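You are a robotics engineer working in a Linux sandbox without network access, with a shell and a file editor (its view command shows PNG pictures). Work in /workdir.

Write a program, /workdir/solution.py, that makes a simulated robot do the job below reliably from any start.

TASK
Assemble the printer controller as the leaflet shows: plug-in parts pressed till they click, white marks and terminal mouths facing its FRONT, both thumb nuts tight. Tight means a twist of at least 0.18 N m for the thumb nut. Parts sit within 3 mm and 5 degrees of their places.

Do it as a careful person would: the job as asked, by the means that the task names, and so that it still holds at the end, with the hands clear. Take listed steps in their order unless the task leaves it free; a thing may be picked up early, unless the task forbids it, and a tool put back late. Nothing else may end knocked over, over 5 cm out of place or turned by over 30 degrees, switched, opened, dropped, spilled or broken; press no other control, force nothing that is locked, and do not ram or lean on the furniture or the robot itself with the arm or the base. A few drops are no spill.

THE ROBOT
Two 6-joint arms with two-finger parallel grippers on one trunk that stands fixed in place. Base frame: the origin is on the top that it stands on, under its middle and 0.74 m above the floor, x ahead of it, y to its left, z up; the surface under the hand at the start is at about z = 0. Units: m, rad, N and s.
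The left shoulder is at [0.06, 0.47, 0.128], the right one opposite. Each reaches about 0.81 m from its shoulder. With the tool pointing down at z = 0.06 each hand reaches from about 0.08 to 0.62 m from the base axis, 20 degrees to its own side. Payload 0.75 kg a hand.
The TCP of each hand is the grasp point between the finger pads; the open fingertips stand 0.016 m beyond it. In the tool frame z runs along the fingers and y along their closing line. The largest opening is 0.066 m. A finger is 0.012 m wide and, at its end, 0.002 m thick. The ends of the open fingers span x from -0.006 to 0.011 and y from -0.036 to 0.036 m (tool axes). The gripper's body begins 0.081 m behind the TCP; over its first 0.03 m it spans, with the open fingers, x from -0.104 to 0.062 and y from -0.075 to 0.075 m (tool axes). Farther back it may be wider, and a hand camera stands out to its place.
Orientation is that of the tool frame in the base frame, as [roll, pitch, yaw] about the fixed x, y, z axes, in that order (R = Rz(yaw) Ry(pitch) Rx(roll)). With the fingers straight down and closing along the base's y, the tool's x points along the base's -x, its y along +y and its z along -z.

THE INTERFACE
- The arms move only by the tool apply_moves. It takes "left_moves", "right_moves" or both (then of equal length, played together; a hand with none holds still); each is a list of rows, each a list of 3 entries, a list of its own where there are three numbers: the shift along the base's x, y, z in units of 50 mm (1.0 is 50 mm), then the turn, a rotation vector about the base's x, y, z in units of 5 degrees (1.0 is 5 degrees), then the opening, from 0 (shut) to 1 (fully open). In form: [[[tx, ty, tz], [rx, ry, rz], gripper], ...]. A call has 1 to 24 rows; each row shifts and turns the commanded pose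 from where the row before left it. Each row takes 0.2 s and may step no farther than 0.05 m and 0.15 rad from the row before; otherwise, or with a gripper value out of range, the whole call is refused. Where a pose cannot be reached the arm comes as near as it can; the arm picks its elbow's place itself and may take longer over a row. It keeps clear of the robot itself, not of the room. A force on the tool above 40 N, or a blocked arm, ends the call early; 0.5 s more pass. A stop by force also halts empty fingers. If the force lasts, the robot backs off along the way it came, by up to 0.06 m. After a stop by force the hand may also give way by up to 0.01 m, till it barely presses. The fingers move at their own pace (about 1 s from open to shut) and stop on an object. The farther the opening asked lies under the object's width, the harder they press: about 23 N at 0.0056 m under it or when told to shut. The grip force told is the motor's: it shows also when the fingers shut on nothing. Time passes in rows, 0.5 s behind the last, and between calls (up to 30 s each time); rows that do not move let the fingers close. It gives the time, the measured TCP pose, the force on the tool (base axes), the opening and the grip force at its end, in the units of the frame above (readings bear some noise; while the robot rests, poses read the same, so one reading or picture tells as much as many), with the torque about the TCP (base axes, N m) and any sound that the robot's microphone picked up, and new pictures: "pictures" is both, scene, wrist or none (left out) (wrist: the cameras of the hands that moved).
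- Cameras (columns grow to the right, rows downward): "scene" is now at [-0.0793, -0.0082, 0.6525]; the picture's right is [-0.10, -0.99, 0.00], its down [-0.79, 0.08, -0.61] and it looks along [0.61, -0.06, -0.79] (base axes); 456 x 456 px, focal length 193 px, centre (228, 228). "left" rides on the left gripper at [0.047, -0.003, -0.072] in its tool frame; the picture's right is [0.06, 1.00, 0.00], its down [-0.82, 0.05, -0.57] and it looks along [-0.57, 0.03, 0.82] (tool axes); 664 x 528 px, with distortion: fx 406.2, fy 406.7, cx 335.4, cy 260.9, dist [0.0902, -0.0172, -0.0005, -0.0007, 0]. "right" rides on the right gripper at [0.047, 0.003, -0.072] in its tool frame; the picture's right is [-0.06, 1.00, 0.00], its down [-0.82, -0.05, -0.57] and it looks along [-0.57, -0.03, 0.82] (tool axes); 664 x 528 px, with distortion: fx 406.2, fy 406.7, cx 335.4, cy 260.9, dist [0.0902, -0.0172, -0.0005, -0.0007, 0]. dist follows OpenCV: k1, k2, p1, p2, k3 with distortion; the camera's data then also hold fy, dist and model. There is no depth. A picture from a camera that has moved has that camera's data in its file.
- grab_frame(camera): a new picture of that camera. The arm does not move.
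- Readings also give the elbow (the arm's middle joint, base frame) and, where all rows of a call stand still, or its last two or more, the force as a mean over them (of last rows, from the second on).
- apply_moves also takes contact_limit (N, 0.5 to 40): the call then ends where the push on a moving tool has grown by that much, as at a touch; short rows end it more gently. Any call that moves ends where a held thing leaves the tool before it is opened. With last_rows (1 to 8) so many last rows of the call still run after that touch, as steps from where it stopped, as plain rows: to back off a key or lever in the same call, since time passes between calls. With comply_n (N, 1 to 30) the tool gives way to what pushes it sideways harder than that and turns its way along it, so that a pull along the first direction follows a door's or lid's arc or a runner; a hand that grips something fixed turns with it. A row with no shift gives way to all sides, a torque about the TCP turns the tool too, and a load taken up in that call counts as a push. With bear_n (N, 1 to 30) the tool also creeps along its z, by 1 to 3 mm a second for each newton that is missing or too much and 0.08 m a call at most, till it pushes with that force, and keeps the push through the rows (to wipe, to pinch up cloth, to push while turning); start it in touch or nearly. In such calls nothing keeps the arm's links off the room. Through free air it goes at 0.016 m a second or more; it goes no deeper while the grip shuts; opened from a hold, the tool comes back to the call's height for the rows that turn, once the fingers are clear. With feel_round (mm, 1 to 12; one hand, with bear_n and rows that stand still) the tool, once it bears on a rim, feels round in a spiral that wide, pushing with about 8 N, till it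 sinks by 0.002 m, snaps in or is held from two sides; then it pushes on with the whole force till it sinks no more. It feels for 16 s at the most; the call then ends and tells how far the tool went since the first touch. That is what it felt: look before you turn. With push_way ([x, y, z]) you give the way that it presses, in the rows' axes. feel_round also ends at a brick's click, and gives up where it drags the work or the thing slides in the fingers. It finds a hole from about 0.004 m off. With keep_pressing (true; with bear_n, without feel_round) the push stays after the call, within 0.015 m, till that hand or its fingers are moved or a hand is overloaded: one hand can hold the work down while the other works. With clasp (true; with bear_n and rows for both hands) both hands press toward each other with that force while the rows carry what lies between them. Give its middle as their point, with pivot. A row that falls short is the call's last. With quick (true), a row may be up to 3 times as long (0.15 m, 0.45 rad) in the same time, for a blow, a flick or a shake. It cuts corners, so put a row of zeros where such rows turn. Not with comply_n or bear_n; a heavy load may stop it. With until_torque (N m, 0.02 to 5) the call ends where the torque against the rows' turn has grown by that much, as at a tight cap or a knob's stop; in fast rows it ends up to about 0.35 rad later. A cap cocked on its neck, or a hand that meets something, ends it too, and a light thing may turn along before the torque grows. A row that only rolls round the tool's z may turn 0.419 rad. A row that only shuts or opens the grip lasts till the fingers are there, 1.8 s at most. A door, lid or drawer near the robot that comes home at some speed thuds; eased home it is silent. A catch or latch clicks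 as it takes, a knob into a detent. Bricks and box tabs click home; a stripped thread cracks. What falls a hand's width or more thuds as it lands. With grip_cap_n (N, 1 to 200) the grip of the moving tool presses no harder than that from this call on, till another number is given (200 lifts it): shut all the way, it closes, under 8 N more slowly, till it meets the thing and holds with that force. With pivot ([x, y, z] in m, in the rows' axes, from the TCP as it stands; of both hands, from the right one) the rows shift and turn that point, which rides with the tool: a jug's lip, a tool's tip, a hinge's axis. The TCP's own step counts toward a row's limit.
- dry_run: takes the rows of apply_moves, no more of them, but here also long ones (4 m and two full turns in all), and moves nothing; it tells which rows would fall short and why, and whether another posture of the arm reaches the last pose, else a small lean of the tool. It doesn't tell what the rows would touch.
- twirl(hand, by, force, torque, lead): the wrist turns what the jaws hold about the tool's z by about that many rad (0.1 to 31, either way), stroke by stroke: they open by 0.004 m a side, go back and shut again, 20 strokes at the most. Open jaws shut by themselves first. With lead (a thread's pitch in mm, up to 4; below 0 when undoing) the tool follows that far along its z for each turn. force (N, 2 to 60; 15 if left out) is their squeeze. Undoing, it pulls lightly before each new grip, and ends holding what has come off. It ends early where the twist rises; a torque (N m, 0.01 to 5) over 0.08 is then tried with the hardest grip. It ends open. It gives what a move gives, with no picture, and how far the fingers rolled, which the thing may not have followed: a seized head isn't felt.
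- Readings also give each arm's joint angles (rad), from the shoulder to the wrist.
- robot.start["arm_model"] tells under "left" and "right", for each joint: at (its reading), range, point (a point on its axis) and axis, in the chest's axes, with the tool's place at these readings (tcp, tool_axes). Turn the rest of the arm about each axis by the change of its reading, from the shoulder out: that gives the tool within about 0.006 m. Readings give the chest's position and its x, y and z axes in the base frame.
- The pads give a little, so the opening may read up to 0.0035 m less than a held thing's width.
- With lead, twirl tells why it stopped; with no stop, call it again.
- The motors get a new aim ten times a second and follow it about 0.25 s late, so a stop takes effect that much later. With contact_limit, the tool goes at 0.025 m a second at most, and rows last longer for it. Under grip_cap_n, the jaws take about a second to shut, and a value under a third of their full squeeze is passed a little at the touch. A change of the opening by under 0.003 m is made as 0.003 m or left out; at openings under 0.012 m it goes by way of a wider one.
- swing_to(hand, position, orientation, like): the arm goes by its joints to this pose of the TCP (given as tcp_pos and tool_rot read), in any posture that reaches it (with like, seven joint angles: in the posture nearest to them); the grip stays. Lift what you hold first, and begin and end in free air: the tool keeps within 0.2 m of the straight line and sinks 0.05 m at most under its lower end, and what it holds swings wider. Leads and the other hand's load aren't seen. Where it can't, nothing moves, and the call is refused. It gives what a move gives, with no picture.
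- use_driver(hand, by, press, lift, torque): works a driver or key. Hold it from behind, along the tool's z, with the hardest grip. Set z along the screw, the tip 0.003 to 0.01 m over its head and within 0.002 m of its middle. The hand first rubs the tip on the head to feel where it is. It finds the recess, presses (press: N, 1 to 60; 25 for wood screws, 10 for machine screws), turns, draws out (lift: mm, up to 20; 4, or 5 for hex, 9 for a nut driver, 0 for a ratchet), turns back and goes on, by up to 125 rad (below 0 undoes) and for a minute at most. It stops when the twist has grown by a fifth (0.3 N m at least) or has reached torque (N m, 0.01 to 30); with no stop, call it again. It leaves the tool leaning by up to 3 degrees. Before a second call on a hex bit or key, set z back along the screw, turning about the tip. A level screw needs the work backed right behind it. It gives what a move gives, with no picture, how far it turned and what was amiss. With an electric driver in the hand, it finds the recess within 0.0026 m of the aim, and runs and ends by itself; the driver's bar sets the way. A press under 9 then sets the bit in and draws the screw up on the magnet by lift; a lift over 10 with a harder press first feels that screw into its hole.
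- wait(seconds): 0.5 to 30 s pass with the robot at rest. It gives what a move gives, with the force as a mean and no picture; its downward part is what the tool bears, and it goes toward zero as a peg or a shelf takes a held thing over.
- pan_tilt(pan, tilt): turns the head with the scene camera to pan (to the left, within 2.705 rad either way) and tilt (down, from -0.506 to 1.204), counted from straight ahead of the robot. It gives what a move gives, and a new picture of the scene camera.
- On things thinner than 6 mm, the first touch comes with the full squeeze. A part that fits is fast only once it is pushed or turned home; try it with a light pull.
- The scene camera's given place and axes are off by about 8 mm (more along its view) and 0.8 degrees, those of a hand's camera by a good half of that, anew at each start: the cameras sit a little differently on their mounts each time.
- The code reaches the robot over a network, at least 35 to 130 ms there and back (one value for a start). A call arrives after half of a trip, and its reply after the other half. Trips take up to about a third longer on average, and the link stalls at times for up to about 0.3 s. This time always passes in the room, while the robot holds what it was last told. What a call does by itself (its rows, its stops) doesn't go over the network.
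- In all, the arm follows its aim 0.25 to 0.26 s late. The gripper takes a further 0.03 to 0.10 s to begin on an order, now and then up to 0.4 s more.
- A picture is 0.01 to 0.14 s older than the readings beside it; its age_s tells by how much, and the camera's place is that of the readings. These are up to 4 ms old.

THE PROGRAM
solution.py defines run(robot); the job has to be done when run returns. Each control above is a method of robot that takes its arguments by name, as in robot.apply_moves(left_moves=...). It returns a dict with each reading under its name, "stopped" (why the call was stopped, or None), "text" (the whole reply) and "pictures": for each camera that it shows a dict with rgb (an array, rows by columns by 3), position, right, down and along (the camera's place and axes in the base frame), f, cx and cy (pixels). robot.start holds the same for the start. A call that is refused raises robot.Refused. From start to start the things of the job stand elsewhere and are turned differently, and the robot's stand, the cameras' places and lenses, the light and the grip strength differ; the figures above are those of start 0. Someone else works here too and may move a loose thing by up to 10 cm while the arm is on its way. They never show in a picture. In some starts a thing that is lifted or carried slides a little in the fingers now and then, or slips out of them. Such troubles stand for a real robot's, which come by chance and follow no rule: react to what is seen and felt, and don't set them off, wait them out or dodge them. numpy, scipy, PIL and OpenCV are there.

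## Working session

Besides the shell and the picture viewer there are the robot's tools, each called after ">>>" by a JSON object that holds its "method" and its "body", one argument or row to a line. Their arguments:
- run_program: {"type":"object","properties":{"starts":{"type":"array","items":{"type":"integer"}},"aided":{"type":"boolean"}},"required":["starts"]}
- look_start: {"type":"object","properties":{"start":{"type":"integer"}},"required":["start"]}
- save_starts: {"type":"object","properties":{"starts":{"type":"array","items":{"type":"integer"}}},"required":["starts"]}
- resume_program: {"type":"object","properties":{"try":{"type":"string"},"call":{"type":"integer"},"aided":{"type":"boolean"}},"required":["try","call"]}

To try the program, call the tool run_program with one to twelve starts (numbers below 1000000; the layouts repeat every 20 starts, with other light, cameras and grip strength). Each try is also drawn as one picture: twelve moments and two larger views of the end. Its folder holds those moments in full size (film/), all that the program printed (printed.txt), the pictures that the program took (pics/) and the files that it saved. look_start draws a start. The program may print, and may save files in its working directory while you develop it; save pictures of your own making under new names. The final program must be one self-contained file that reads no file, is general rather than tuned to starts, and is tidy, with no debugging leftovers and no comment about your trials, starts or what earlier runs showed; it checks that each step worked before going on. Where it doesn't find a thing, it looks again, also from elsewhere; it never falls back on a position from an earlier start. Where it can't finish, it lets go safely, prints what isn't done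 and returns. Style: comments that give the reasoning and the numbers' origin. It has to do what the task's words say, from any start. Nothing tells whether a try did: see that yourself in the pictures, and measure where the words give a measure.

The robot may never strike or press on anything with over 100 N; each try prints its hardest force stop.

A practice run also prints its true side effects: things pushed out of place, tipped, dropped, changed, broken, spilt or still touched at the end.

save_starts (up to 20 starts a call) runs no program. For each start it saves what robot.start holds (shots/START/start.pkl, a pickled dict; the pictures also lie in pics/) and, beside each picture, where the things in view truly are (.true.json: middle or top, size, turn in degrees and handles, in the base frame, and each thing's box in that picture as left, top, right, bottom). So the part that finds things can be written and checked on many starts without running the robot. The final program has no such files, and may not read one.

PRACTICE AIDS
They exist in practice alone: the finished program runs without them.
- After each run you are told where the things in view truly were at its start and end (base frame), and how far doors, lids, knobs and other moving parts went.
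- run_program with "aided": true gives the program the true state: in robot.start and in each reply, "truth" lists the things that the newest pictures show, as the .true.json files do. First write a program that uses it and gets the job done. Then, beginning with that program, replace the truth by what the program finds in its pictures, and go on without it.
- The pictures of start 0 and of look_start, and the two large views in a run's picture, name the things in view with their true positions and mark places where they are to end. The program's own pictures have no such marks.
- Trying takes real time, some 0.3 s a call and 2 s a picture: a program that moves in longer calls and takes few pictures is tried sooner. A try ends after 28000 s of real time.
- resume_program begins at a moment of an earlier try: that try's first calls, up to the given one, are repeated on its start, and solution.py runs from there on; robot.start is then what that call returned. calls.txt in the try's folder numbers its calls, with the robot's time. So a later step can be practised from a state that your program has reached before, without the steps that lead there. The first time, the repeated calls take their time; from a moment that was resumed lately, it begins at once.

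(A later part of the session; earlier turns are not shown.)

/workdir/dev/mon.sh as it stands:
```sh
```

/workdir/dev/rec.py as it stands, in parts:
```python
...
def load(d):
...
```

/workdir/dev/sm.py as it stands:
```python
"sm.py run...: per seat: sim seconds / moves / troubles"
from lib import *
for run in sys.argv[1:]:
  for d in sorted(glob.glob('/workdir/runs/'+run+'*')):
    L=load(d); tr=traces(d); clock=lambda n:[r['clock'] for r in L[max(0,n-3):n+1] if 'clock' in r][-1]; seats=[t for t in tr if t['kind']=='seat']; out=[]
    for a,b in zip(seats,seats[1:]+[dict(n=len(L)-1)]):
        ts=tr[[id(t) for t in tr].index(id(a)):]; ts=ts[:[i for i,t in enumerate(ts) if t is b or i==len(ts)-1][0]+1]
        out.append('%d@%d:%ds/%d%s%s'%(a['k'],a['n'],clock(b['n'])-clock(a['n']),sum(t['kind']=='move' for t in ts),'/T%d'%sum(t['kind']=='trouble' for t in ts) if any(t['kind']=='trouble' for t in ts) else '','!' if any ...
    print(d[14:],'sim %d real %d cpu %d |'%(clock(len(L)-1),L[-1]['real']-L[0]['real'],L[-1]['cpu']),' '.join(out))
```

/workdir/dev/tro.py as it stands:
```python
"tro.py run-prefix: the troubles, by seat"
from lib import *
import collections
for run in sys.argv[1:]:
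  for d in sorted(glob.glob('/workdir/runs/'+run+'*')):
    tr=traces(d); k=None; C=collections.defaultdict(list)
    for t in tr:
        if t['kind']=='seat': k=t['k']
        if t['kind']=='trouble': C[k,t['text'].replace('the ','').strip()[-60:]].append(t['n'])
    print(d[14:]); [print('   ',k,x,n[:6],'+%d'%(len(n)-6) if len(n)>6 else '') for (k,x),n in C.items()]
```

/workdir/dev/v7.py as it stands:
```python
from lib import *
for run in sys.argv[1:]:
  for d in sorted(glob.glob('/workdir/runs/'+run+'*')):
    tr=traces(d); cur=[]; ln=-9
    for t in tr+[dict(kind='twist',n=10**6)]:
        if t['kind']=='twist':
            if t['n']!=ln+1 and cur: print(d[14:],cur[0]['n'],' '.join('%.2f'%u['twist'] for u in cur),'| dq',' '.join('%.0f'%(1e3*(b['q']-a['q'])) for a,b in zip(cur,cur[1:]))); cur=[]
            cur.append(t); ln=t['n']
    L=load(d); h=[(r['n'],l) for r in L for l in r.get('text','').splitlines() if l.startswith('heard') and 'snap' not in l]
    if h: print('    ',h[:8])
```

>>> {"method": "run_program", "body": {
  "starts": [52,38,51,43,21,22,25,26,28,30],
  "aided": true
}}

```text
start 52: the program ran to its end; ended at 1753 s after 914 calls; force stops 1, the hardest at 40 N; side effects: none; picture: runs/037_start52/film.png
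truly, at the start (base frame, m): controller chassis middle [0.295, 0.0, 0.042], turned -90.0 degrees; main board middle [0.228, 0.25, 0.031], turned -90.0 degrees; bridge pillar middle [0.428, -0.168, 0.026], turned -72.0 degrees; bridge pillar middle [0.321, -0.136, 0.026], turned 137.0 degrees; fan bridge middle [0.375, 0.25, 0.027], turned -90.0 degrees; motor driver middle [0.423, -0.118, 0.02], turned -157.0 degrees; motor driver middle [0.396, -0.044, 0.02], turned -98.0 degrees; motor driver middle [0.433, -0.33, 0.02], turned -19.0 degrees; motor driver middle [0.239, -0.147, 0.02], turned 163.0 degrees; motor driver middle [0.416, -0.385, 0.011], turned -19.0 degrees; network module middle [0.412, -0.006, 0.018], turned 99.0 degrees; flat fuse middle [0.29, -0.324, 0.012], turned -23.0 degrees; flat fuse middle [0.338, -0.368, 0.012], turned -105.0 degrees; terminal block middle [0.069, -0.124, 0.007], turned 9.0 degrees; terminal block middle [0.151, -0.384, 0.007], turned 131.0 degrees; terminal block middle [-0.013, -0.291, 0.007], turned -116.0 degrees
truly, at the end (base frame, m): controller chassis middle [0.294, 0.002, 0.042], turned -90.0 degrees; main board middle [0.294, 0.002, 0.035], turned -90.0 degrees; bridge pillar middle [0.334, 0.086, 0.042], turned 108.0 degrees; fan bridge middle [0.333, 0.002, 0.067], turned -90.0 degrees; motor driver middle [0.423, -0.117, 0.02], turned -157.0 degrees; motor driver middle [0.433, -0.329, 0.02], turned -19.0 degrees; motor driver middle [0.239, -0.146, 0.02], turned 163.0 degrees; motor driver middle [0.416, -0.385, 0.011], turned -19.0 degrees; network module middle [0.412, -0.005, 0.018], turned 99.0 degrees; flat fuse middle [0.292, -0.044, 0.035], turned 91.0 degrees; flat fuse middle [0.292, -0.072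, 0.036], turned -90.0 degrees; terminal block middle [0.069, -0.124, 0.007], turned 9.0 degrees; terminal block middle [0.151, -0.384, 0.007], turned 131.0 degrees; terminal block middle [-0.013, -0.291, 0.007], turned -116.0 degrees; terminal block middle [0.149, -0.323, 0.016], turned 5.0 degrees; thumb nut middle [0.334, -0.082, 0.07], turned -121.0 degrees
main board: the left arm was stopped: stopped in row 7 (left hand): the held thing left the tool; the commanded pose is now the measured one

start 38: the program ran to its end; ended at 1939 s after 998 calls; force stops 0; side effects: none; picture: runs/037_start38/film.png
truly, at the start (base frame, m): controller chassis middle [0.345, 0.0, 0.042], turned -90.0 degrees; main board middle [0.278, 0.25, 0.031], turned -90.0 degrees; bridge pillar middle [0.464, 0.029, 0.026], turned -133.0 degrees; bridge pillar middle [0.479, -0.168, 0.026], turned -177.0 degrees; fan bridge middle [0.425, 0.25, 0.027], turned -90.0 degrees; motor driver middle [0.315, -0.212, 0.02], turned -105.0 degrees; motor driver middle [0.37, -0.201, 0.022], turned -90.0 degrees; motor driver middle [0.37, -0.247, 0.022], turned -90.0 degrees; motor driver middle [0.331, -0.317, 0.02], turned -77.0 degrees; motor driver middle [0.512, -0.269, 0.013], turned -117.0 degrees; network module middle [0.305, -0.175, 0.021], turned -90.0 degrees; flat fuse middle [0.363, -0.387, 0.003], turned -17.0 degrees; flat fuse middle [0.465, -0.326, 0.012], turned 112.0 degrees; terminal block middle [0.206, -0.184, 0.016], turned 118.0 degrees; terminal block middle [0.103, -0.279, 0.007], turned -175.0 degrees; terminal block middle [0.244, -0.287, 0.016], turned 58.0 degrees
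truly, at the end (base frame, m): controller chassis middle [0.342, 0.001, 0.042], turned -89.0 degrees; main board middle [0.341, 0.001, 0.035], turned -89.0 degrees; bridge pillar middle [0.38, 0.086, 0.042], turned -153.0 degrees; fan bridge middle [0.382, 0.0, 0.067], turned -90.0 degrees; motor driver middle [0.315, -0.212, 0.02], turned -105.0 degrees; motor driver middle [0.37, -0.201, 0.022], turned -90.0 degrees; motor driver middle [0.37, -0.247, 0.022], turned -90.0 degrees; motor driver middle [0.512, -0.269, 0.013], turned -117.0 degrees; network module middle [0.305, -0.175, 0.021], turned -90.0 degrees; flat fuse middle [0.34, -0.045, 0.036], turned -87.0 degrees; flat fuse middle [0.341, -0.073, 0.036], turned -89.0 degrees; terminal block middle [0.206, -0.184, 0.016], turned 118.0 degrees; terminal block middle [0.103, -0.279, 0.007], turned -175.0 degrees; terminal block middle [0.244, -0.287, 0.016], turned 58.0 degrees; terminal block middle [0.16, -0.268, 0.007], turned -5.0 degrees; thumb nut middle [0.381, 0.085, 0.07], turned -20.0 degrees
blue fuse: the blue fuse is not where it was
blue fuse: the blue fuse is not where it was

start 51: the program ran to its end; ended at 2095 s after 1109 calls; force stops 0; side effects: none; picture: runs/037_start51/film.png
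truly, at the start (base frame, m): controller chassis middle [0.345, 0.0, 0.042], turned -90.0 degrees; main board middle [0.278, 0.25, 0.031], turned -90.0 degrees; bridge pillar middle [0.459, -0.152, 0.026], turned -118.0 degrees; bridge pillar middle [0.463, 0.044, 0.026], turned -50.0 degrees; fan bridge middle [0.425, 0.25, 0.027], turned -90.0 degrees; motor driver middle [0.416, -0.208, 0.02], turned -155.0 degrees; motor driver middle [0.462, -0.09, 0.02], turned -73.0 degrees; motor driver middle [0.37, -0.247, 0.022], turned -90.0 degrees; motor driver middle [0.461, -0.397, 0.011], turned 155.0 degrees; motor driver middle [0.514, -0.274, 0.011], turned -49.0 degrees; network module middle [0.405, -0.163, 0.018], turned -161.0 degrees; flat fuse middle [0.486, -0.242, 0.012], turned 52.0 degrees; terminal block middle [0.123, -0.175, 0.007], turned 38.0 degrees; terminal block middle [0.216, -0.253, 0.016], turned -52.0 degrees; terminal block middle [0.211, -0.34, 0.016], turned -63.0 degrees; terminal block middle [0.118, -0.262, 0.007], turned 128.0 degrees
truly, at the end (base frame, m): controller chassis middle [0.342, 0.001, 0.042], turned -90.0 degrees; main board middle [0.342, 0.001, 0.035], turned -90.0 degrees; bridge pillar middle [0.383, 0.084, 0.042], turned -61.0 degrees; fan bridge middle [0.383, 0.0, 0.067], turned -90.0 degrees; motor driver middle [0.462, -0.089, 0.02], turned -73.0 degrees; motor driver middle [0.37, -0.246, 0.022], turned -90.0 degrees; motor driver middle [0.461, -0.397, 0.011], turned 155.0 degrees; motor driver middle [0.514, -0.274, 0.011], turned -49.0 degrees; network module middle [0.405, -0.162, 0.018], turned -161.0 degrees; flat fuse middle [0.34, -0.045, 0.036], turned 88.0 degrees; flat fuse middle [0.34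, -0.073, 0.036], turned -90.0 degrees; terminal block middle [0.123, -0.175, 0.007], turned 38.0 degrees; terminal block middle [0.216, -0.252, 0.016], turned -52.0 degrees; terminal block middle [0.211, -0.339, 0.016], turned -63.0 degrees; terminal block middle [0.118, -0.262, 0.007], turned 128.0 degrees; thumb nut middle [0.382, 0.085, 0.07], turned 112.0 degrees
blue fuse: the blue fuse cannot be seated as it is held

start 43: the program ran to its end; ended at 2333 s after 1202 calls; force stops 0; side effects: none; picture: runs/037_start43/film.png
truly, at the start (base frame, m): controller chassis middle [0.349, 0.0, 0.042], turned -90.0 degrees; main board middle [0.282, 0.25, 0.031], turned -90.0 degrees; bridge pillar middle [0.414, -0.164, 0.026], turned 178.0 degrees; bridge pillar middle [0.345, -0.139, 0.026], turned 136.0 degrees; fan bridge middle [0.429, 0.25, 0.027], turned -90.0 degrees; motor driver middle [0.396, -0.21, 0.021], turned -178.0 degrees; motor driver middle [0.332, -0.322, 0.02], turned 69.0 degrees; motor driver middle [0.407, -0.31, 0.02], turned 14.0 degrees; motor driver middle [0.489, -0.347, 0.02], turned -144.0 degrees; network module middle [0.309, -0.175, 0.021], turned -90.0 degrees; flat fuse middle [0.299, -0.281, 0.012], turned -56.0 degrees; flat fuse middle [0.339, -0.248, 0.012], turned 35.0 degrees; terminal block middle [0.219, -0.361, 0.016], turned -44.0 degrees; terminal block middle [0.155, -0.282, 0.007], turned -18.0 degrees; terminal block middle [0.256, -0.334, 0.016], turned -76.0 degrees; thumb nut middle [0.444, -0.265, 0.017], turned -90.0 degrees
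truly, at the end (base frame, m): controller chassis middle [0.347, 0.002, 0.042], turned -90.0 degrees; main board middle [0.346, 0.002, 0.035], turned -90.0 degrees; fan bridge middle [0.387, 0.002, 0.067], turned 90.0 degrees; motor driver middle [0.397, -0.21, 0.021], turned 180.0 degrees; motor driver middle [0.333, -0.322, 0.02], turned 69.0 degrees; motor driver middle [0.49, -0.347, 0.02], turned -144.0 degrees; network module middle [0.309, -0.175, 0.021], turned -90.0 degrees; terminal block middle [0.22, -0.361, 0.016], turned -44.0 degrees; terminal block middle [0.155, -0.282, 0.007], turned -18.0 degrees; terminal block middle [0.256, -0.334, 0.016], turned -76.0 degrees; thumb nut middle [0.386, 0.086, 0.07], turned -57.0 degrees; thumb nut middle [0.387, -0.082, 0.07], turned 152.0 degrees
red fuse: the chassis is not where it was
red fuse: the chassis is not where it was

start 21: the program ran to its end; ended at 1808 s after 954 calls; force stops 0; side effects: none; picture: runs/037_start21/film.png
truly, at the start (base frame, m): controller chassis middle [0.345, 0.0, 0.042], turned -90.0 degrees; main board middle [0.278, 0.25, 0.031], turned -90.0 degrees; bridge pillar middle [0.341, -0.208, 0.026], turned -90.0 degrees; bridge pillar middle [0.473, -0.091, 0.026], turned -154.0 degrees; fan bridge middle [0.425, 0.25, 0.027], turned -90.0 degrees; motor driver middle [0.461, -0.013, 0.02], turned -44.0 degrees; motor driver middle [0.406, -0.158, 0.02], turned 87.0 degrees; motor driver middle [0.398, -0.308, 0.02], turned -23.0 degrees; motor driver middle [0.347, -0.322, 0.02], turned 150.0 degrees; motor driver middle [0.514, -0.291, 0.013], turned 118.0 degrees; network module middle [0.305, -0.175, 0.021], turned -90.0 degrees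; flat fuse middle [0.471, -0.227, 0.012], turned -94.0 degrees; terminal block middle [0.241, -0.137, 0.016], turned -111.0 degrees; terminal block middle [0.05, -0.299, 0.007], turned 94.0 degrees; thumb nut middle [0.421, -0.261, 0.017], turned -180.0 degrees; thumb nut middle [0.44, -0.325, 0.017], turned -90.0 degrees
truly, at the end (base frame, m): controller chassis middle [0.339, -0.004, 0.042], turned -93.0 degrees; main board middle [0.338, -0.004, 0.035], turned -93.0 degrees; bridge pillar middle [0.383, 0.078, 0.042], turned -155.0 degrees; fan bridge middle [0.378, -0.006, 0.067], turned -93.0 degrees; motor driver middle [0.406, -0.158, 0.02], turned 87.0 degrees; motor driver middle [0.398, -0.308, 0.02], turned -23.0 degrees; motor driver middle [0.347, -0.322, 0.02], turned 150.0 degrees; motor driver middle [0.514, -0.291, 0.013], turned 118.0 degrees; network module middle [0.305, -0.175, 0.021], turned -90.0 degrees; flat fuse middle [0.334, -0.05, 0.036], turned 88.0 degrees; flat fuse middle [0.332, -0.078, 0.036], turned 89.0 degrees; terminal block middle [0.211, -0.3, 0.016], turned 21.0 degrees; terminal block middle [0.05, -0.299, 0.007], turned 94.0 degrees; thumb nut middle [0.383, 0.078, 0.07], turned -136.0 degrees; thumb nut middle [0.375, -0.089, 0.07], turned -137.0 degrees

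start 22: the program ran to its end; ended at 1864 s after 961 calls; force stops 0; side effects: none; picture: runs/037_start22/film.png
truly, at the start (base frame, m): controller chassis middle [0.348, 0.018, 0.042], turned -90.0 degrees; main board middle [0.282, 0.268, 0.031], turned -90.0 degrees; bridge pillar middle [0.47, 0.044, 0.026], turned -100.0 degrees; bridge pillar middle [0.393, -0.191, 0.026], turned 137.0 degrees; fan bridge middle [0.429, 0.267, 0.027], turned -90.0 degrees; motor driver middle [0.325, -0.114, 0.02], turned 80.0 degrees; motor driver middle [0.462, -0.029, 0.02], turned 141.0 degrees; motor driver middle [0.346, -0.292, 0.02], turned -77.0 degrees; motor driver middle [0.491, -0.323, 0.02], turned 12.0 degrees; motor driver middle [0.298, -0.382, 0.01], turned -109.0 degrees; network module middle [0.307, -0.157, 0.021], turned -90.0 degrees; flat fuse middle [0.404, -0.268, 0.012], turned 4.0 degrees; flat fuse middle [0.337, -0.244, 0.012], turned 20.0 degrees; terminal block middle [0.206, -0.118, 0.016], turned -30.0 degrees; terminal block middle [0.244, -0.379, 0.007], turned 126.0 degrees; terminal block middle [0.212, -0.219, 0.016], turned -172.0 degrees
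truly, at the end (base frame, m): controller chassis middle [0.345, 0.018, 0.042], turned -91.0 degrees; main board middle [0.345, 0.018, 0.035], turned -91.0 degrees; bridge pillar middle [0.386, 0.102, 0.042], turned 52.0 degrees; fan bridge middle [0.385, 0.018, 0.067], turned 89.0 degrees; motor driver middle [0.326, -0.114, 0.02], turned 80.0 degrees; motor driver middle [0.346, -0.292, 0.02], turned -77.0 degrees; motor driver middle [0.492, -0.323, 0.02], turned 12.0 degrees; motor driver middle [0.298, -0.382, 0.01], turned -109.0 degrees; network module middle [0.307, -0.157, 0.021], turned -90.0 degrees; flat fuse middle [0.342, -0.028, 0.036], turned 90.0 degrees; flat fuse middle [0.342, -0.056, 0.036], turned -91.0 degrees; terminal block middle [0.207, -0.118, 0.016], turned -30.0 degrees; terminal block middle [0.244, -0.379, 0.007], turned 126.0 degrees; terminal block middle [0.213, -0.219, 0.016], turned -172.0 degrees; terminal block middle [0.163, -0.211, 0.007], turned -97.0 degrees; thumb nut middle [0.384, -0.067, 0.07], turned -129.0 degrees
blue fuse: the right arm was stopped: stopped in row 13 (right hand): the held thing left the tool; the commanded pose is now the measured one

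start 25: the program ran to its end; ended at 1963 s after 982 calls; force stops 0; side effects: none; picture: runs/037_start25/film.png
truly, at the start (base frame, m): controller chassis middle [0.345, 0.0, 0.042], turned -90.0 degrees; main board middle [0.278, 0.25, 0.031], turned -90.0 degrees; bridge pillar middle [0.453, -0.003, 0.026], turned 97.0 degrees; fan bridge middle [0.425, 0.25, 0.027], turned -90.0 degrees; motor driver middle [0.448, -0.043, 0.02], turned 121.0 degrees; motor driver middle [0.311, -0.199, 0.021], turned 57.0 degrees; motor driver middle [0.298, -0.399, 0.01], turned 16.0 degrees; motor driver middle [0.413, -0.369, 0.02], turned 141.0 degrees; motor driver middle [0.353, -0.364, 0.02], turned -104.0 degrees; network module middle [0.327, -0.155, 0.019], turned 83.0 degrees; flat fuse middle [0.505, -0.289, 0.003], turned 65.0 degrees; flat fuse middle [0.329, -0.266, 0.012], turned 99.0 degrees; terminal block middle [0.068, -0.138, 0.007], turned 143.0 degrees; terminal block middle [0.097, -0.299, 0.007], turned -128.0 degrees; terminal block middle [0.197, -0.287, 0.016], turned -89.0 degrees; terminal block middle [0.2, -0.358, 0.016], turned 31.0 degrees
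truly, at the end (base frame, m): controller chassis middle [0.34, 0.001, 0.042], turned -90.0 degrees; main board middle [0.339, 0.001, 0.035], turned -90.0 degrees; fan bridge middle [0.381, 0.002, 0.067], turned -90.0 degrees; motor driver middle [0.381, 0.055, 0.037], turned -90.0 degrees; motor driver middle [0.311, -0.2, 0.021], turned 58.0 degrees; motor driver middle [0.298, -0.399, 0.01], turned 16.0 degrees; motor driver middle [0.413, -0.369, 0.02], turned 141.0 degrees; motor driver middle [0.353, -0.364, 0.02], turned -104.0 degrees; network module middle [0.327, -0.155, 0.019], turned 82.0 degrees; terminal block middle [0.068, -0.138, 0.007], turned 143.0 degrees; terminal block middle [0.097, -0.299, 0.007], turned -128.0 degrees; terminal block middle [0.197, -0.287, 0.016], turned -89.0 degrees; terminal block middle [0.2, -0.358, 0.016], turned 31.0 degrees; thumb nut middle [0.38, 0.086, 0.07], turned 138.0 degrees; thumb nut middle [0.38, -0.082, 0.07], turned 16.0 degrees

start 26: the program ran to its end; ended at 1787 s after 981 calls; force stops 0; side effects: none; picture: runs/037_start26/film.png
truly, at the start (base frame, m): controller chassis middle [0.345, 0.0, 0.042], turned -90.0 degrees; main board middle [0.278, 0.25, 0.031], turned -90.0 degrees; bridge pillar middle [0.479, 0.113, 0.026], turned -99.0 degrees; bridge pillar middle [0.342, -0.13, 0.026], turned 153.0 degrees; fan bridge middle [0.425, 0.25, 0.027], turned -90.0 degrees; motor driver middle [0.478, -0.189, 0.02], turned -155.0 degrees; motor driver middle [0.458, -0.012, 0.02], turned -126.0 degrees; motor driver middle [0.521, -0.27, 0.01], turned 156.0 degrees; motor driver middle [0.394, -0.319, 0.02], turned -118.0 degrees; motor driver middle [0.374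, -0.367, 0.02], turned 56.0 degrees; network module middle [0.482, -0.101, 0.018], turned 165.0 degrees; flat fuse middle [0.332, -0.224, 0.012], turned -36.0 degrees; terminal block middle [0.108, -0.118, 0.007], turned 92.0 degrees; terminal block middle [0.066, -0.272, 0.007], turned 0.0 degrees; terminal block middle [0.203, -0.385, 0.007], turned -58.0 degrees; thumb nut middle [0.454, -0.248, 0.017], turned -120.0 degrees
truly, at the end (base frame, m): controller chassis middle [0.344, 0.001, 0.042], turned -90.0 degrees; main board middle [0.343, 0.002, 0.035], turned -90.0 degrees; bridge pillar middle [0.384, 0.085, 0.042], turned -154.0 degrees; fan bridge middle [0.383, 0.002, 0.067], turned -90.0 degrees; motor driver middle [0.478, -0.189, 0.02], turned -155.0 degrees; motor driver middle [0.458, -0.012, 0.02], turned -126.0 degrees; motor driver middle [0.521, -0.27, 0.01], turned 156.0 degrees; motor driver middle [0.374, -0.366, 0.02], turned 57.0 degrees; network module middle [0.482, -0.101, 0.018], turned 165.0 degrees; terminal block middle [0.108, -0.118, 0.007], turned 92.0 degrees; terminal block middle [0.066, -0.272, 0.007], turned 0.0 degrees; terminal block middle [0.203, -0.385, 0.007], turned -58.0 degrees; thumb nut middle [0.384, -0.083, 0.07], turned -156.0 degrees; thumb nut middle [0.384, 0.085, 0.07], turned -64.0 degrees

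start 28: the program ran to its end; ended at 1933 s after 1001 calls; force stops 0; side effects: none; picture: runs/037_start28/film.png
truly, at the start (base frame, m): controller chassis middle [0.345, 0.05, 0.042], turned -90.0 degrees; main board middle [0.278, 0.3, 0.031], turned -90.0 degrees; bridge pillar middle [0.478, 0.065, 0.026], turned 85.0 degrees; bridge pillar middle [0.33, -0.135, 0.026], turned 7.0 degrees; fan bridge middle [0.425, 0.3, 0.027], turned -90.0 degrees; motor driver middle [0.44, -0.125, 0.02], turned -22.0 degrees; motor driver middle [0.344, -0.093, 0.02], turned -177.0 degrees; motor driver middle [0.305, -0.174, 0.02], turned -44.0 degrees; motor driver middle [0.331, -0.266, 0.02], turned -14.0 degrees; motor driver middle [0.518, -0.226, 0.01], turned -25.0 degrees; network module middle [0.449, -0.065, 0.018], turned -145.0 degrees; flat fuse middle [0.29, -0.34, 0.003], turned -110.0 degrees; flat fuse middle [0.483, -0.285, 0.012], turned -84.0 degrees; terminal block middle [0.11, -0.036, 0.007], turned 3.0 degrees; terminal block middle [0.203, -0.283, 0.016], turned 0.0 degrees; terminal block middle [0.181, -0.204, 0.011], turned -127.0 degrees
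truly, at the end (base frame, m): controller chassis middle [0.34, 0.05, 0.042], turned -90.0 degrees; main board middle [0.34, 0.05, 0.035], turned -90.0 degrees; fan bridge middle [0.38, 0.05, 0.067], turned -90.0 degrees; motor driver middle [0.305, -0.174, 0.02], turned -44.0 degrees; motor driver middle [0.518, -0.226, 0.01], turned -25.0 degrees; terminal block middle [0.11, -0.036, 0.007], turned 3.0 degrees; terminal block middle [0.064, -0.231, 0.007], turned -168.0 degrees; thumb nut middle [0.38, 0.134, 0.07], turned 25.0 degrees; thumb nut middle [0.381, -0.034, 0.07], turned 166.0 degrees
blue fuse: the blue fuse is not where it was

start 30: the program ran to its end; ended at 1762 s after 949 calls; force stops 0; side effects: none; picture: runs/037_start30/film.png
truly, at the start (base frame, m): controller chassis middle [0.345, 0.0, 0.042], turned -90.0 degrees; main board middle [0.278, 0.25, 0.031], turned -90.0 degrees; bridge pillar middle [0.506, 0.091, 0.016], turned -98.0 degrees; bridge pillar middle [0.295, -0.195, 0.026], turned 105.0 degrees; fan bridge middle [0.425, 0.25, 0.027], turned -90.0 degrees; motor driver middle [0.321, -0.151, 0.021], turned -169.0 degrees; motor driver middle [0.454, -0.158, 0.022], turned -116.0 degrees; motor driver middle [0.294, -0.343, 0.02], turned -21.0 degrees; motor driver middle [0.348, -0.326, 0.021], turned 0.0 degrees; motor driver middle [0.476, -0.369, 0.02], turned 20.0 degrees; network module middle [0.476, -0.218, 0.018], turned -178.0 degrees; flat fuse middle [0.367, -0.37, 0.012], turned -88.0 degrees; terminal block middle [0.251, -0.131, 0.016], turned 69.0 degrees; terminal block middle [0.218, -0.356, 0.016], turned -107.0 degrees; terminal block middle [0.149, -0.246, 0.007], turned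 -137.0 degrees; terminal block middle [0.205, -0.299, 0.016], turned 66.0 degrees
truly, at the end (base frame, m): controller chassis middle [0.342, 0.004, 0.042], turned -89.0 degrees; main board middle [0.341, 0.005, 0.035], turned -89.0 degrees; fan bridge middle [0.381, 0.005, 0.067], turned 91.0 degrees; motor driver middle [0.321, -0.15, 0.021], turned -171.0 degrees; motor driver middle [0.455, -0.158, 0.022], turned -113.0 degrees; motor driver middle [0.347, -0.325, 0.021], turned 0.0 degrees; motor driver middle [0.476, -0.368, 0.02], turned 20.0 degrees; network module middle [0.476, -0.217, 0.018], turned -178.0 degrees; terminal block middle [0.251, -0.13, 0.016], turned 69.0 degrees; terminal block middle [0.218, -0.355, 0.016], turned -107.0 degrees; terminal block middle [0.149, -0.246, 0.007], turned -137.0 degrees; terminal block middle [0.205, -0.298, 0.016], turned 66.0 degrees; thumb nut middle [0.381, 0.088, 0.07], turned -107.0 degrees; thumb nut middle [0.383, -0.08, 0.07], turned -144.0 degrees
```

```bash
cd /workdir/dev; python sm.py 037 2>&1 | cut -c1-260; cat fin.py; python fin.py 037 2>&1 | cut -c1-260
```

```text
037_start21 sim 1808 real 4179 cpu 147 | 0@105:94s/1 1@163:113s/1 6@214:175s/2 7@291:161s/2 13@369:88s/1 14@416:102s/1 15@474:87s/1 16@530:358s/2 17@741:340s/1
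037_start22 sim 1864 real 4100 cpu 135 | 0@96:84s/1 1@146:159s/2 6@221:216s/3 7@324:252s/3/T1 13@444:92s/1 14@494:93s/1 15@546:72s/1 16@586:356s/2 17@799:278s/1
037_start25 sim 1963 real 4212 cpu 153 | 0@101:112s/1 1@164:166s/2 6@240:209s/3 7@340:125s/2 13@397:116s/1 14@455:173s/2 15@544:89s/1 16@599:379s/2 17@808:319s/1
037_start26 sim 1786 real 3980 cpu 129 | 0@103:101s/1 1@162:90s/1 6@210:211s/3 7@328:104s/1 13@383:107s/1 14@440:99s/1 15@484:131s/2 16@570:352s/2 17@788:299s/1
037_start28 sim 1933 real 4234 cpu 141 | 0@102:87s/1 1@155:168s/2 6@242:217s/3 7@348:301s/4/T1 13@478:108s/1 14@534:87s/1 15@579:64s/1 16@619:337s/2 17@820:294s/1
037_start30 sim 1761 real 4064 cpu 123 | 0@102:84s/1 1@147:94s/1 6@201:159s/2 7@280:183s/2 13@369:91s/1 14@418:165s/2 15@510:86s/1 16@566:340s/2 17@765:287s/1
037_start38 sim 1939 real 4391 cpu 154 | 0@102:93s/1 1@153:159s/2 6@241:159s/2 7@316:350s/5/T2 13@479:86s/1 14@523:99s/1 15@577:72s/1 16@619:353s/2 17@821:298s/1
037_start43 sim 2332 real 4842 cpu 156 | 0@101:90s/1 1@151:93s/1 6@205:544s/7/T2 7@470:192s/3 13@565:98s/1 14@621:109s/1 15@677:81s/1 16@722:362s/2 17@942:484s/3
037_start51 sim 2094 real 4456 cpu 141 | 0@101:102s/1 1@159:117s/1 6@219:173s/2 7@302:413s/5/T1 13@494:110s/1 14@557:111s/1 15@621:86s/1 16@676:363s/2 17@903:357s/2
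037_start52 sim 1753 real 3923 cpu 138 | 0@104:129s/2/T1 1@173:110s/1 6@226:204s/3 7@323:128s/2 13@383:96s/1 14@434:87s/1 15@481:78s/1 16@525:337s/2 17@731:286s/1
"fin.py run-prefix: last truth of all things near the chassis, in its frame"
from lib import *
for run in sys.argv[1:]:
  for d in sorted(glob.glob('/workdir/runs/'+run+'*')):
    L=load(d); ch=None; seen={}
    for r in L:
        for u in r.get('truth',[]):
            if 'chassis' in u['name']: ch=u
        for u in r.get('truth',[]):
            if ch is None: continue
            C=flat(*ch['centre'][:2],.025,ch['yaw']*DEG); p=app(inv(C),np.array(u['centre']))/MM
            for k,s in enumerate(SEATS):
                if s.kind.name.split()[-1] in u['name'].replace('bridge pillar','pillar') and norm(p[:2]-s.on_board[:2,3]/MM)<6 and abs(u['foot_top_z'][0]/MM-25-s.on_board[2,3]/MM)<8:
                    seen[k]='%d:%+.0f/t%d'%(k,u['foot_top_z'][0]/MM-25-s.on_board[2,3]/MM,u['tilt'])+('' if s.kind.round else '/y%d'%((u['yaw']-ch['yaw']+90)%180-90))
    print(d[14:],' '.join(seen[k] for k in sorted(seen)))
037_start21 0:-2/t0/y0 1:-0/t1/y0 6:+0/t0/y1 7:-0/t1/y2 13:+0/t0 14:+0/t0 15:-0/t0/y0 16:+0/t0 17:+0/t0
037_start22 0:-2/t0/y0 1:+0/t1/y0 6:-0/t0/y1 7:-0/t0/y0 13:+0/t0 14:+0/t0 15:-0/t0/y0 16:+0/t0
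037_start25 0:-2/t0/y0 1:-0/t0/y0 6:-0/t0/y0 7:-0/t0/y1 13:+0/t0 14:+0/t180 15:-0/t0/y0 16:+0/t0
037_start26 0:-2/t0/y0 1:-0/t0/y0 6:+0/t1/y1 7:+0/t1/y0 13:+0/t0 14:+0/t0 15:-0/t0/y0 16:+0/t0 17:+0/t0
037_start28 0:-2/t0/y0 1:+0/t0/y0 6:-0/t0/y0 7:-0/t0/y0 13:+0/t0 14:+0/t0 15:-0/t0/y0 16:+0/t0 17:+0/t0
037_start30 0:-2/t0/y0 1:-0/t1/y-1 6:+0/t0/y-1 7:-0/t0/y-2 13:+0/t0 14:+0/t0 15:-0/t0/y0 16:+0/t0
037_start38 0:-2/t0/y0 1:-0/t0/y0 6:-0/t1/y2 7:-0/t0/y0 13:+0/t0 14:+0/t0 15:-0/t0/y-1 16:+0/t0
037_start43 0:-2/t0/y0 1:-0/t0/y0 6:-0/t0/y0 7:-0/t1/y0 13:+0/t0 14:+0/t0 15:-0/t0/y0 16:+0/t0 17:+0/t0
037_start51 0:-2/t0/y0 1:-0/t0/y-1 6:-0/t0/y-2 7:-0/t1/y0 13:+0/t0 14:+0/t0 15:-0/t0/y0 16:+0/t0
037_start52 0:-2/t0/y0 1:-0/t1/y0 6:-0/t0/y1 7:-0/t0/y0 13:+0/t0 14:+0/t0 15:-0/t0/y0
```

```bash
cd /workdir/dev; python sm.py 034 2>&1 | cut -c1-45; for d in ../runs/037* ../runs/034*; do echo $d $(stat -c %y $d/printed.txt | cut -c12-19) $(ls -tr $d | head -1) $(stat -c %y $d/$(ls -tr $d | head -1) | cut -c12-19); done; cat mon.sh; tail -5 /tmp/mon* 2>/dev/null; cat sm.py
```

```text
034_start33 sim 3846 real 6642 cpu 326 | 0@10
034_start36 sim 3329 real 5796 cpu 195 | 0@10
034_start38 sim 4308 real 7662 cpu 579 | 0@10
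034_start40 sim 3821 real 6954 cpu 282 | 0@10
034_start43 sim 3473 real 6106 cpu 235 | 0@10
034_start47 sim 2474 real 3855 cpu 227 | 0@10
034_start51 sim 2609 real 4144 cpu 287 | 0@10
034_start52 sim 1379 real 2221 cpu 150 | 0@98
034_start54 sim 3145 real 6036 cpu 196 | 0@10
034_start59 sim 3253 real 6315 cpu 244 | 0@10
../runs/037_start21 21:51:57 film.png 00:00:00
../runs/037_start22 22:14:48 film.png 00:00:00
../runs/037_start25 21:52:47 film.png 00:00:00
../runs/037_start26 21:52:55 film.png 00:00:00
../runs/037_start28 22:16:03 film.png 00:00:00
../runs/037_start30 21:51:51 film.png 00:00:00
../runs/037_start38 22:24:13 film.png 00:00:00
../runs/037_start43 22:15:38 film.png 00:00:00
../runs/037_start51 22:16:28 film.png 00:00:00
../runs/037_start52 22:01:28 film.png 00:00:00
../runs/034_start33 08:38:30 film.png 00:00:00
../runs/034_start36 07:20:50 film.png 00:00:00
../runs/034_start38 09:28:05 film.png 00:00:00
../runs/034_start40 08:21:59 film.png 00:00:00
../runs/034_start43 08:40:53 film.png 00:00:00
../runs/034_start47 08:24:43 film.png 00:00:00
../runs/034_start51 08:29:31 film.png 00:00:00
../runs/034_start52 07:57:21 film.png 00:00:00
../runs/034_start54 08:50:45 film.png 00:00:00
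../runs/034_start59 07:19:48 film.png 00:00:00
00:13:10 342 3644 0.00 15 14 3
00:14:10 342 3644 0.00 15 14 3
00:15:10 342 3644 0.00 15 14 3
00:16:10 342 3644 0.00 15 14 3
00:17:10 342 3644 0.00 15 14 3
"sm.py run...: per seat: sim seconds / moves / troubles"
from lib import *
for run in sys.argv[1:]:
  for d in sorted(glob.glob('/workdir/runs/'+run+'*')):
    L=load(d); tr=traces(d); clock=lambda n:[r['clock'] for r in L[max(0,n-3):n+1] if 'clock' in r][-1]; seats=[t for t in tr if t['kind']=='seat']; out=[]
    for a,b in zip(seats,seats[1:]+[dict(n=len(L)-1)]):
        ts=tr[[id(t) for t in tr].index(id(a)):]; ts=ts[:[i for i,t in enumerate(ts) if t is b or i==len(ts)-1][0]+1]
        out.append('%d@%d:%ds/%d%s%s'%(a['k'],a['n'],clock(b['n'])-clock(a['n']),sum(t['kind']=='move' for t in ts),'/T%d'%sum(t['kind']=='trouble' for t in ts) if any(t['kind']=='trouble' for t in ts) else '','!' if any('HOPELESS' in t.get('text','') for t in ts) else ''))
    print(d[14:],'sim %d real %d cpu %d |'%(clock(len(L)-1),L[-1]['real']-L[0]['real'],L[-1]['cpu']),' '.join(out))
```

```bash
cd /workdir/dev; python tro.py 037 2>&1 | cut -c1-220; python v7.py 037 2>&1 | cut -c1-220 | head -40
```

```text
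037_start21
037_start22
    7 d): held thing left tool; commanded pose is now measured one [343] 
037_start25
037_start26
037_start28
    7 blue fuse is not where it was [361] 
037_start30
037_start38
    7 blue fuse is not where it was [325, 441] 
037_start43
    6 chassis is not where it was [257, 334] 
037_start51
    7 blue fuse cannot be seated as it is held [369] 
037_start52
    0 d): held thing left tool; commanded pose is now measured one [125] 
037_start21 726 0.15 0.40 0.42 | dq 18 33
037_start21 903 0.05 0.06 0.04 0.04 0.02 0.05 0.08 -0.00 0.04 0.01 0.07 0.06 0.01 0.04 | dq 36 44 41 44 38 39 42 37 44 40 43 42 39
037_start21 936 0.07 0.31 0.36 0.40 | dq 19 28 38
037_start22 784 0.13 0.36 0.42 | dq 14 32
037_start22 944 0.06 0.32 0.39 | dq 9 40
037_start25 793 0.17 0.37 0.37 | dq 22 40
037_start25 963 0.03 0.33 0.34 0.35 | dq 20 42 36
037_start26 773 0.11 0.37 0.45 | dq 9 37
037_start26 964 0.16 0.41 0.42 | dq 12 42
037_start28 805 0.08 0.34 0.36 | dq 14 41
037_start28 982 0.21 0.31 0.29 | dq 30 38
037_start30 747 0.13 0.39 0.40 | dq 18 42
037_start30 926 0.05 0.22 0.24 0.19 0.15 0.18 0.21 0.26 0.33 | dq 16 47 40 45 47 33 32 38
037_start38 806 0.14 0.45 0.47 | dq 8 41
037_start38 981 0.08 0.35 0.35 | dq 7 42
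037_start43 927 0.17 0.44 0.44 | dq 16 36
037_start43 1184 0.17 0.37 0.35 | dq 17 37
037_start51 888 0.20 0.39 0.40 | dq 12 42
037_start51 1092 0.27 0.31 0.28 | dq 35 37
037_start52 716 0.12 0.33 0.37 | dq 15 40
037_start52 897 0.21 0.45 0.39 | dq 19 44
```

```bash
cd /workdir/dev; ls -l --time-style=full-iso ../runs/037_start43 | cut -c24-100; python - <<'EOF'
from lib import *
import datetime
for d in sorted(glob.glob('/workdir/runs/037*')):
    L=load(d); print(d[-11:],*[datetime.datetime.utcfromtimestamp(L[k]['real']).strftime('%H:%M') for k in(0,-1)])
EOF
ls /tmp/mon*; awk '$1>"21:45:00"||$1<"00:30:00"' /tmp/mon* | tail -170 | awk 'NR%10==0'
```

```text
t   29491 1970-01-01 00:00:00.000000000 +0000 calls.txt
t    4096 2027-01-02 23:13:35.983608265 +0000 film
t 1135877 1970-01-01 00:00:00.000000000 +0000 film.png
t   20480 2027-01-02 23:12:36.328867541 +0000 pics
t      84 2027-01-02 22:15:38.707461599 +0000 printed.txt
t 5288150 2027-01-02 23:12:43.614049742 +0000 rec.pkl
t  140216 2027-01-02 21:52:00.655738140 +0000 solution.py
t 1749199 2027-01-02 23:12:42.895410998 +0000 trace.pkl
037_start21 21:51 23:01
037_start22 21:51 22:59
037_start25 21:52 23:03
037_start26 21:52 22:59
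037_start28 21:51 23:01
037_start30 21:51 22:59
037_start38 21:52 23:05
037_start43 21:52 23:12
037_start51 21:51 23:05
037_start52 21:51 22:56
/tmp/mon.txt
00:22:35 591 3395 0.02 301 14 11
21:47:05 393 3593 0.03 15 14 3
21:57:06 2264 1722 0.97 251 248 246
22:07:06 2016 1970 0.38 262 235 225
22:17:07 2058 1929 0.84 262 241 232
22:27:07 2075 1911 0.51 262 235 232
22:37:07 2011 1975 0.19 262 241 204
22:47:08 1940 2046 0.18 262 204 204
22:57:08 1768 2219 0.08 231 204 204
23:07:08 536 3450 0.05 198 15 15
23:17:09 355 3631 0.00 15 14 3
23:27:09 345 3641 0.00 15 14 3
23:37:09 338 3648 0.00 15 14 3
23:47:10 336 3650 0.08 15 14 3
23:57:10 341 3645 0.02 15 14 3
00:07:10 342 3644 0.01 15 14 3
00:17:10 342 3644 0.00 15 14 3<stdin>:4: DeprecationWarning: datetime.datetime.utcfromtimestamp() is deprecated and scheduled for removal in a future version. Use timezone-aware objects to represent datetimes in UTC: datetime.datetime.fromtimestamp(timestamp, datetime.UTC).
```

```bash
cd /workdir/dev; cat v4.py; python tv.py 037_start43 205 470 2>&1 | cut -c1-200 | head -90
```

```text
from t6 import *
run=sys.argv[1]; R=Run(run); ALL=KINDS+[MAIN_BOARD,FAN_BRIDGE]; ims=[]
for n in map(int,sys.argv[2:]):
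    ck=[t for t in R.of('ckpt') if t['n']<=n][-1]
    b=B(as_arms(R),dict(ck['places']),[],R.leaflet); b.mounted=[(ALL[k],T) for k,T in ck['mounted']]
    f=[t for t in R.tr if t['kind'] in('found','chassis') and t['n']==n][0]; s=R.last(n,1)[0]
    print(n,s.arm.side,f['agreed'],(b.mounted[0][1][:3,3]/MM).round(1),yaw_of(b.mounted[0][1])/DEG)
    ims.append(draw(s,[(b.solid_of('chassis'),f['T'])]))
save('a',tile(ims,2))
205 ckpt 2 458.1
205 seat 6 red fuse
212 stock 3 red  302,-292,11 t90 w0.96 a0.62 l1.0
212 move red fuse right via cost 8.6 tilt 90 lean 8/7 w 18.5 gap 3.5 tip [-1  0 13] y [ 0 -1  0] z [-1.   0.  -0.1]
215 before [-0.2 -0.3 0.0 | 0 -0 0] a 0.69 n 202 
223 gripped 17.8 of 18.5 [ 0.4 -0.  -0.1]
226 held [0.1 0.3 0.0 | 0 -0 0] a 0.52 n 158 w 17.8 near 0.66
228 held [0.1 0.2 0.2 | 0 0 -0] a 0.57 n 155 w 17.8 near 0.61
240 stock 3 red  226,-7,11 t90 w1.00 a0.65 l1.0
240 move red fuse left final cost 7.6 tilt 90 lean 37/52 w 18.5 gap 3.5 tip [-2  0 12] y [0 1 0] z [ 0.8  0.  -0.6]
246 before [-0.3 0.8 -0.2 | 0 -0 -0] a 0.60 n 186 
251 gripped 17.8 of 18.5 [ 0.2 -0.  -0.3]
254 held [-0.1 -0.3 -0.1 | 0 -0 -0] a 0.63 n 126 w 17.8 near 0.73
257 held [0.0 -0.1 0.1 | 0 -0 -0] a 0.68 n 125 w 17.8 near 0.68
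257 chassis [-3.3 1.0 1.0 | -0 0 2] a 0.35 n 254 
257 trouble the chassis is not where it was
263 level ('tilt', np.float64(0.1329)) ('agreed', np.float64(0.801))
270 held [-0.1 0.0 0.1 | -0 -0 0] a 0.68 n 125 w 17.8 near 0.72
288 stock 3 red  225,-0,12 t90 w0.96 a0.66 l0.3
288 move red fuse left via cost 8.5 tilt 90 lean 7/6 w 18.5 gap 3.5 tip [-1  0 13] y [0 1 0] z [-1.   0.   0.1]
291 before [-0.2 0.1 -0.0 | -0 -0 -0] a 0.77 n 175 
297 gripped 17.8 of 18.5 [-0.3 -0.  -0.2]
300 held [0.5 -0.1 -0.0 | -0 -0 0] a 0.60 n 122 w 17.8 near 0.63
304 held [0.1 -0.1 -0.0 | -0 0 0] a 0.50 n 123 w 17.8 near 0.60
316 stock 3 red  309,219,12 t90 w1.19 a0.82 l0.4
316 move red fuse left final cost 6.2 tilt 90 lean 38/52 w 18.5 gap 3.5 tip [-1  0 14] y [0 1 0] z [ 0.8  0.  -0.6]
322 before [-0.5 -0.0 0.1 | 0 -0 -0] a 0.81 n 186 
328 gripped 17.8 of 18.5 [-0.5 -0.   0.1]
331 held [0.2 -0.1 -0.2 | 0 0 -0] a 0.83 n 115 w 17.8 near 0.79
334 held [0.1 -0.1 -0.5 | 0 0 -0] a 0.79 n 131 w 17.8 near 0.66
334 chassis [-3.3 0.1 0.5 | -0 0 2] a 0.33 n 251 
334 trouble the chassis is not where it was
341 level ('tilt', np.float64(0.3068)) ('agreed', np.float64(0.6577))
348 held [-0.0 0.2 0.4 | -0 -0 0] a 0.52 n 130 w 17.8 near 0.69
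363 stock 3 red  236,3,12 t90 w1.09 a0.73 l0.4
363 move red fuse left via cost 9.5 tilt 90 lean 0/0 w 18.5 gap 3.5 tip [-1  0 13] y [0 1 0] z [-1.  0. -0.]
366 before [0.2 0.0 0.2 | 0 -0 0] a 0.74 n 187 
372 gripped 17.8 of 18.5 [-0.2 -0.  -1.1]
375 held [-0.1 -0.0 -0.1 | 0 -0 -0] a 0.51 n 119 w 17.8 near 0.65
377 held [-0.6 -0.1 -0.2 | -0 -0 0] a 0.83 n 102 w 17.8 near 0.63
389 stock 3 red  309,221,12 t90 w1.08 a0.75 l0.5
389 move red fuse left final cost 6.9 tilt 90 lean 37/52 w 18.5 gap 3.5 tip [-1  0 14] y [0 1 0] z [ 0.8  0.  -0.6]
395 before [-0.6 0.3 0.1 | -0 -0 0] a 0.79 n 184 
407 gripped 17.8 of 18.5 [-0.9 -0.  -0.5]
410 held [0.2 -0.1 0.1 | 0 0 0] a 0.67 n 130 w 17.8 near 0.79
413 held [0.2 -0.1 -0.4 | 0 0 -0] a 0.85 n 130 w 17.8 near 0.66
422 held [-0.1 0.1 0.6 | -0 -0 0] a 0.34 n 131 w 17.8 near 0.52
422 chassis [0.3 0.8 0.4 | 0 -0 -0] a 0.45 n 946 
427 held [0.2 -0.1 -0.1 | 0 0 -0] a 0.71 n 129 w 17.8 near 0.57
427 chassis [-0.0 0.4 0.5 | 0 -0 -0] a 0.46 n 962 
431 hover [-0.3 0.1 9.1 | -0 0 0] 
433 borne [1.1 0.9 5.1 | 0 -0 0] 
434 borne [3.5 1.4 1.6 | -0 -1 -1] the left tool went since the first touch: [0.001, -0.002, -0.0035]
442 result [0.4 -0.0 2.9 | -1 3 -1] a 0.75 col 81
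442 move red fuse right final cost 0.1 tilt 3 lean 7/7 w 5.4 gap 3.5 tip [ 0 -3  9] y [-1  0  0] z [-0.  -0.1 -1. ]
448 before [0.7 -1.0 -0.2 | 0 0 -0] a 0.51 n 110 
456 gripped 4.6 of 5.4 [ 0.7  0.  -0.6]
457 righted [1.6 1.0 3.0 | -0 0 -1] 
458 pressed [-1.1 2.1 -1.5 | 1 1 -1] heard: snap
469 result [-0.8 0.3 -0.3 | 2 3 -2] a 0.68 col 46
470 ckpt 3 1002.9
470 seat 7 blue fuse
```

```bash
cd /workdir/dev; python v4.py 037_start43 257 334 422 427
```

```text
257 left 0.3464566929133858 [-0.  -0.2 16. ] -0.17957449084260893
334 left 0.32669322709163345 [-0.  -0.2 16. ] -0.17957449084260893
422 left 0.44608879492600423 [-0.  -0.2 16. ] -0.17957449084260893
427 left 0.46465696465696466 [-0.  -0.2 16. ] -0.17957449084260893
```

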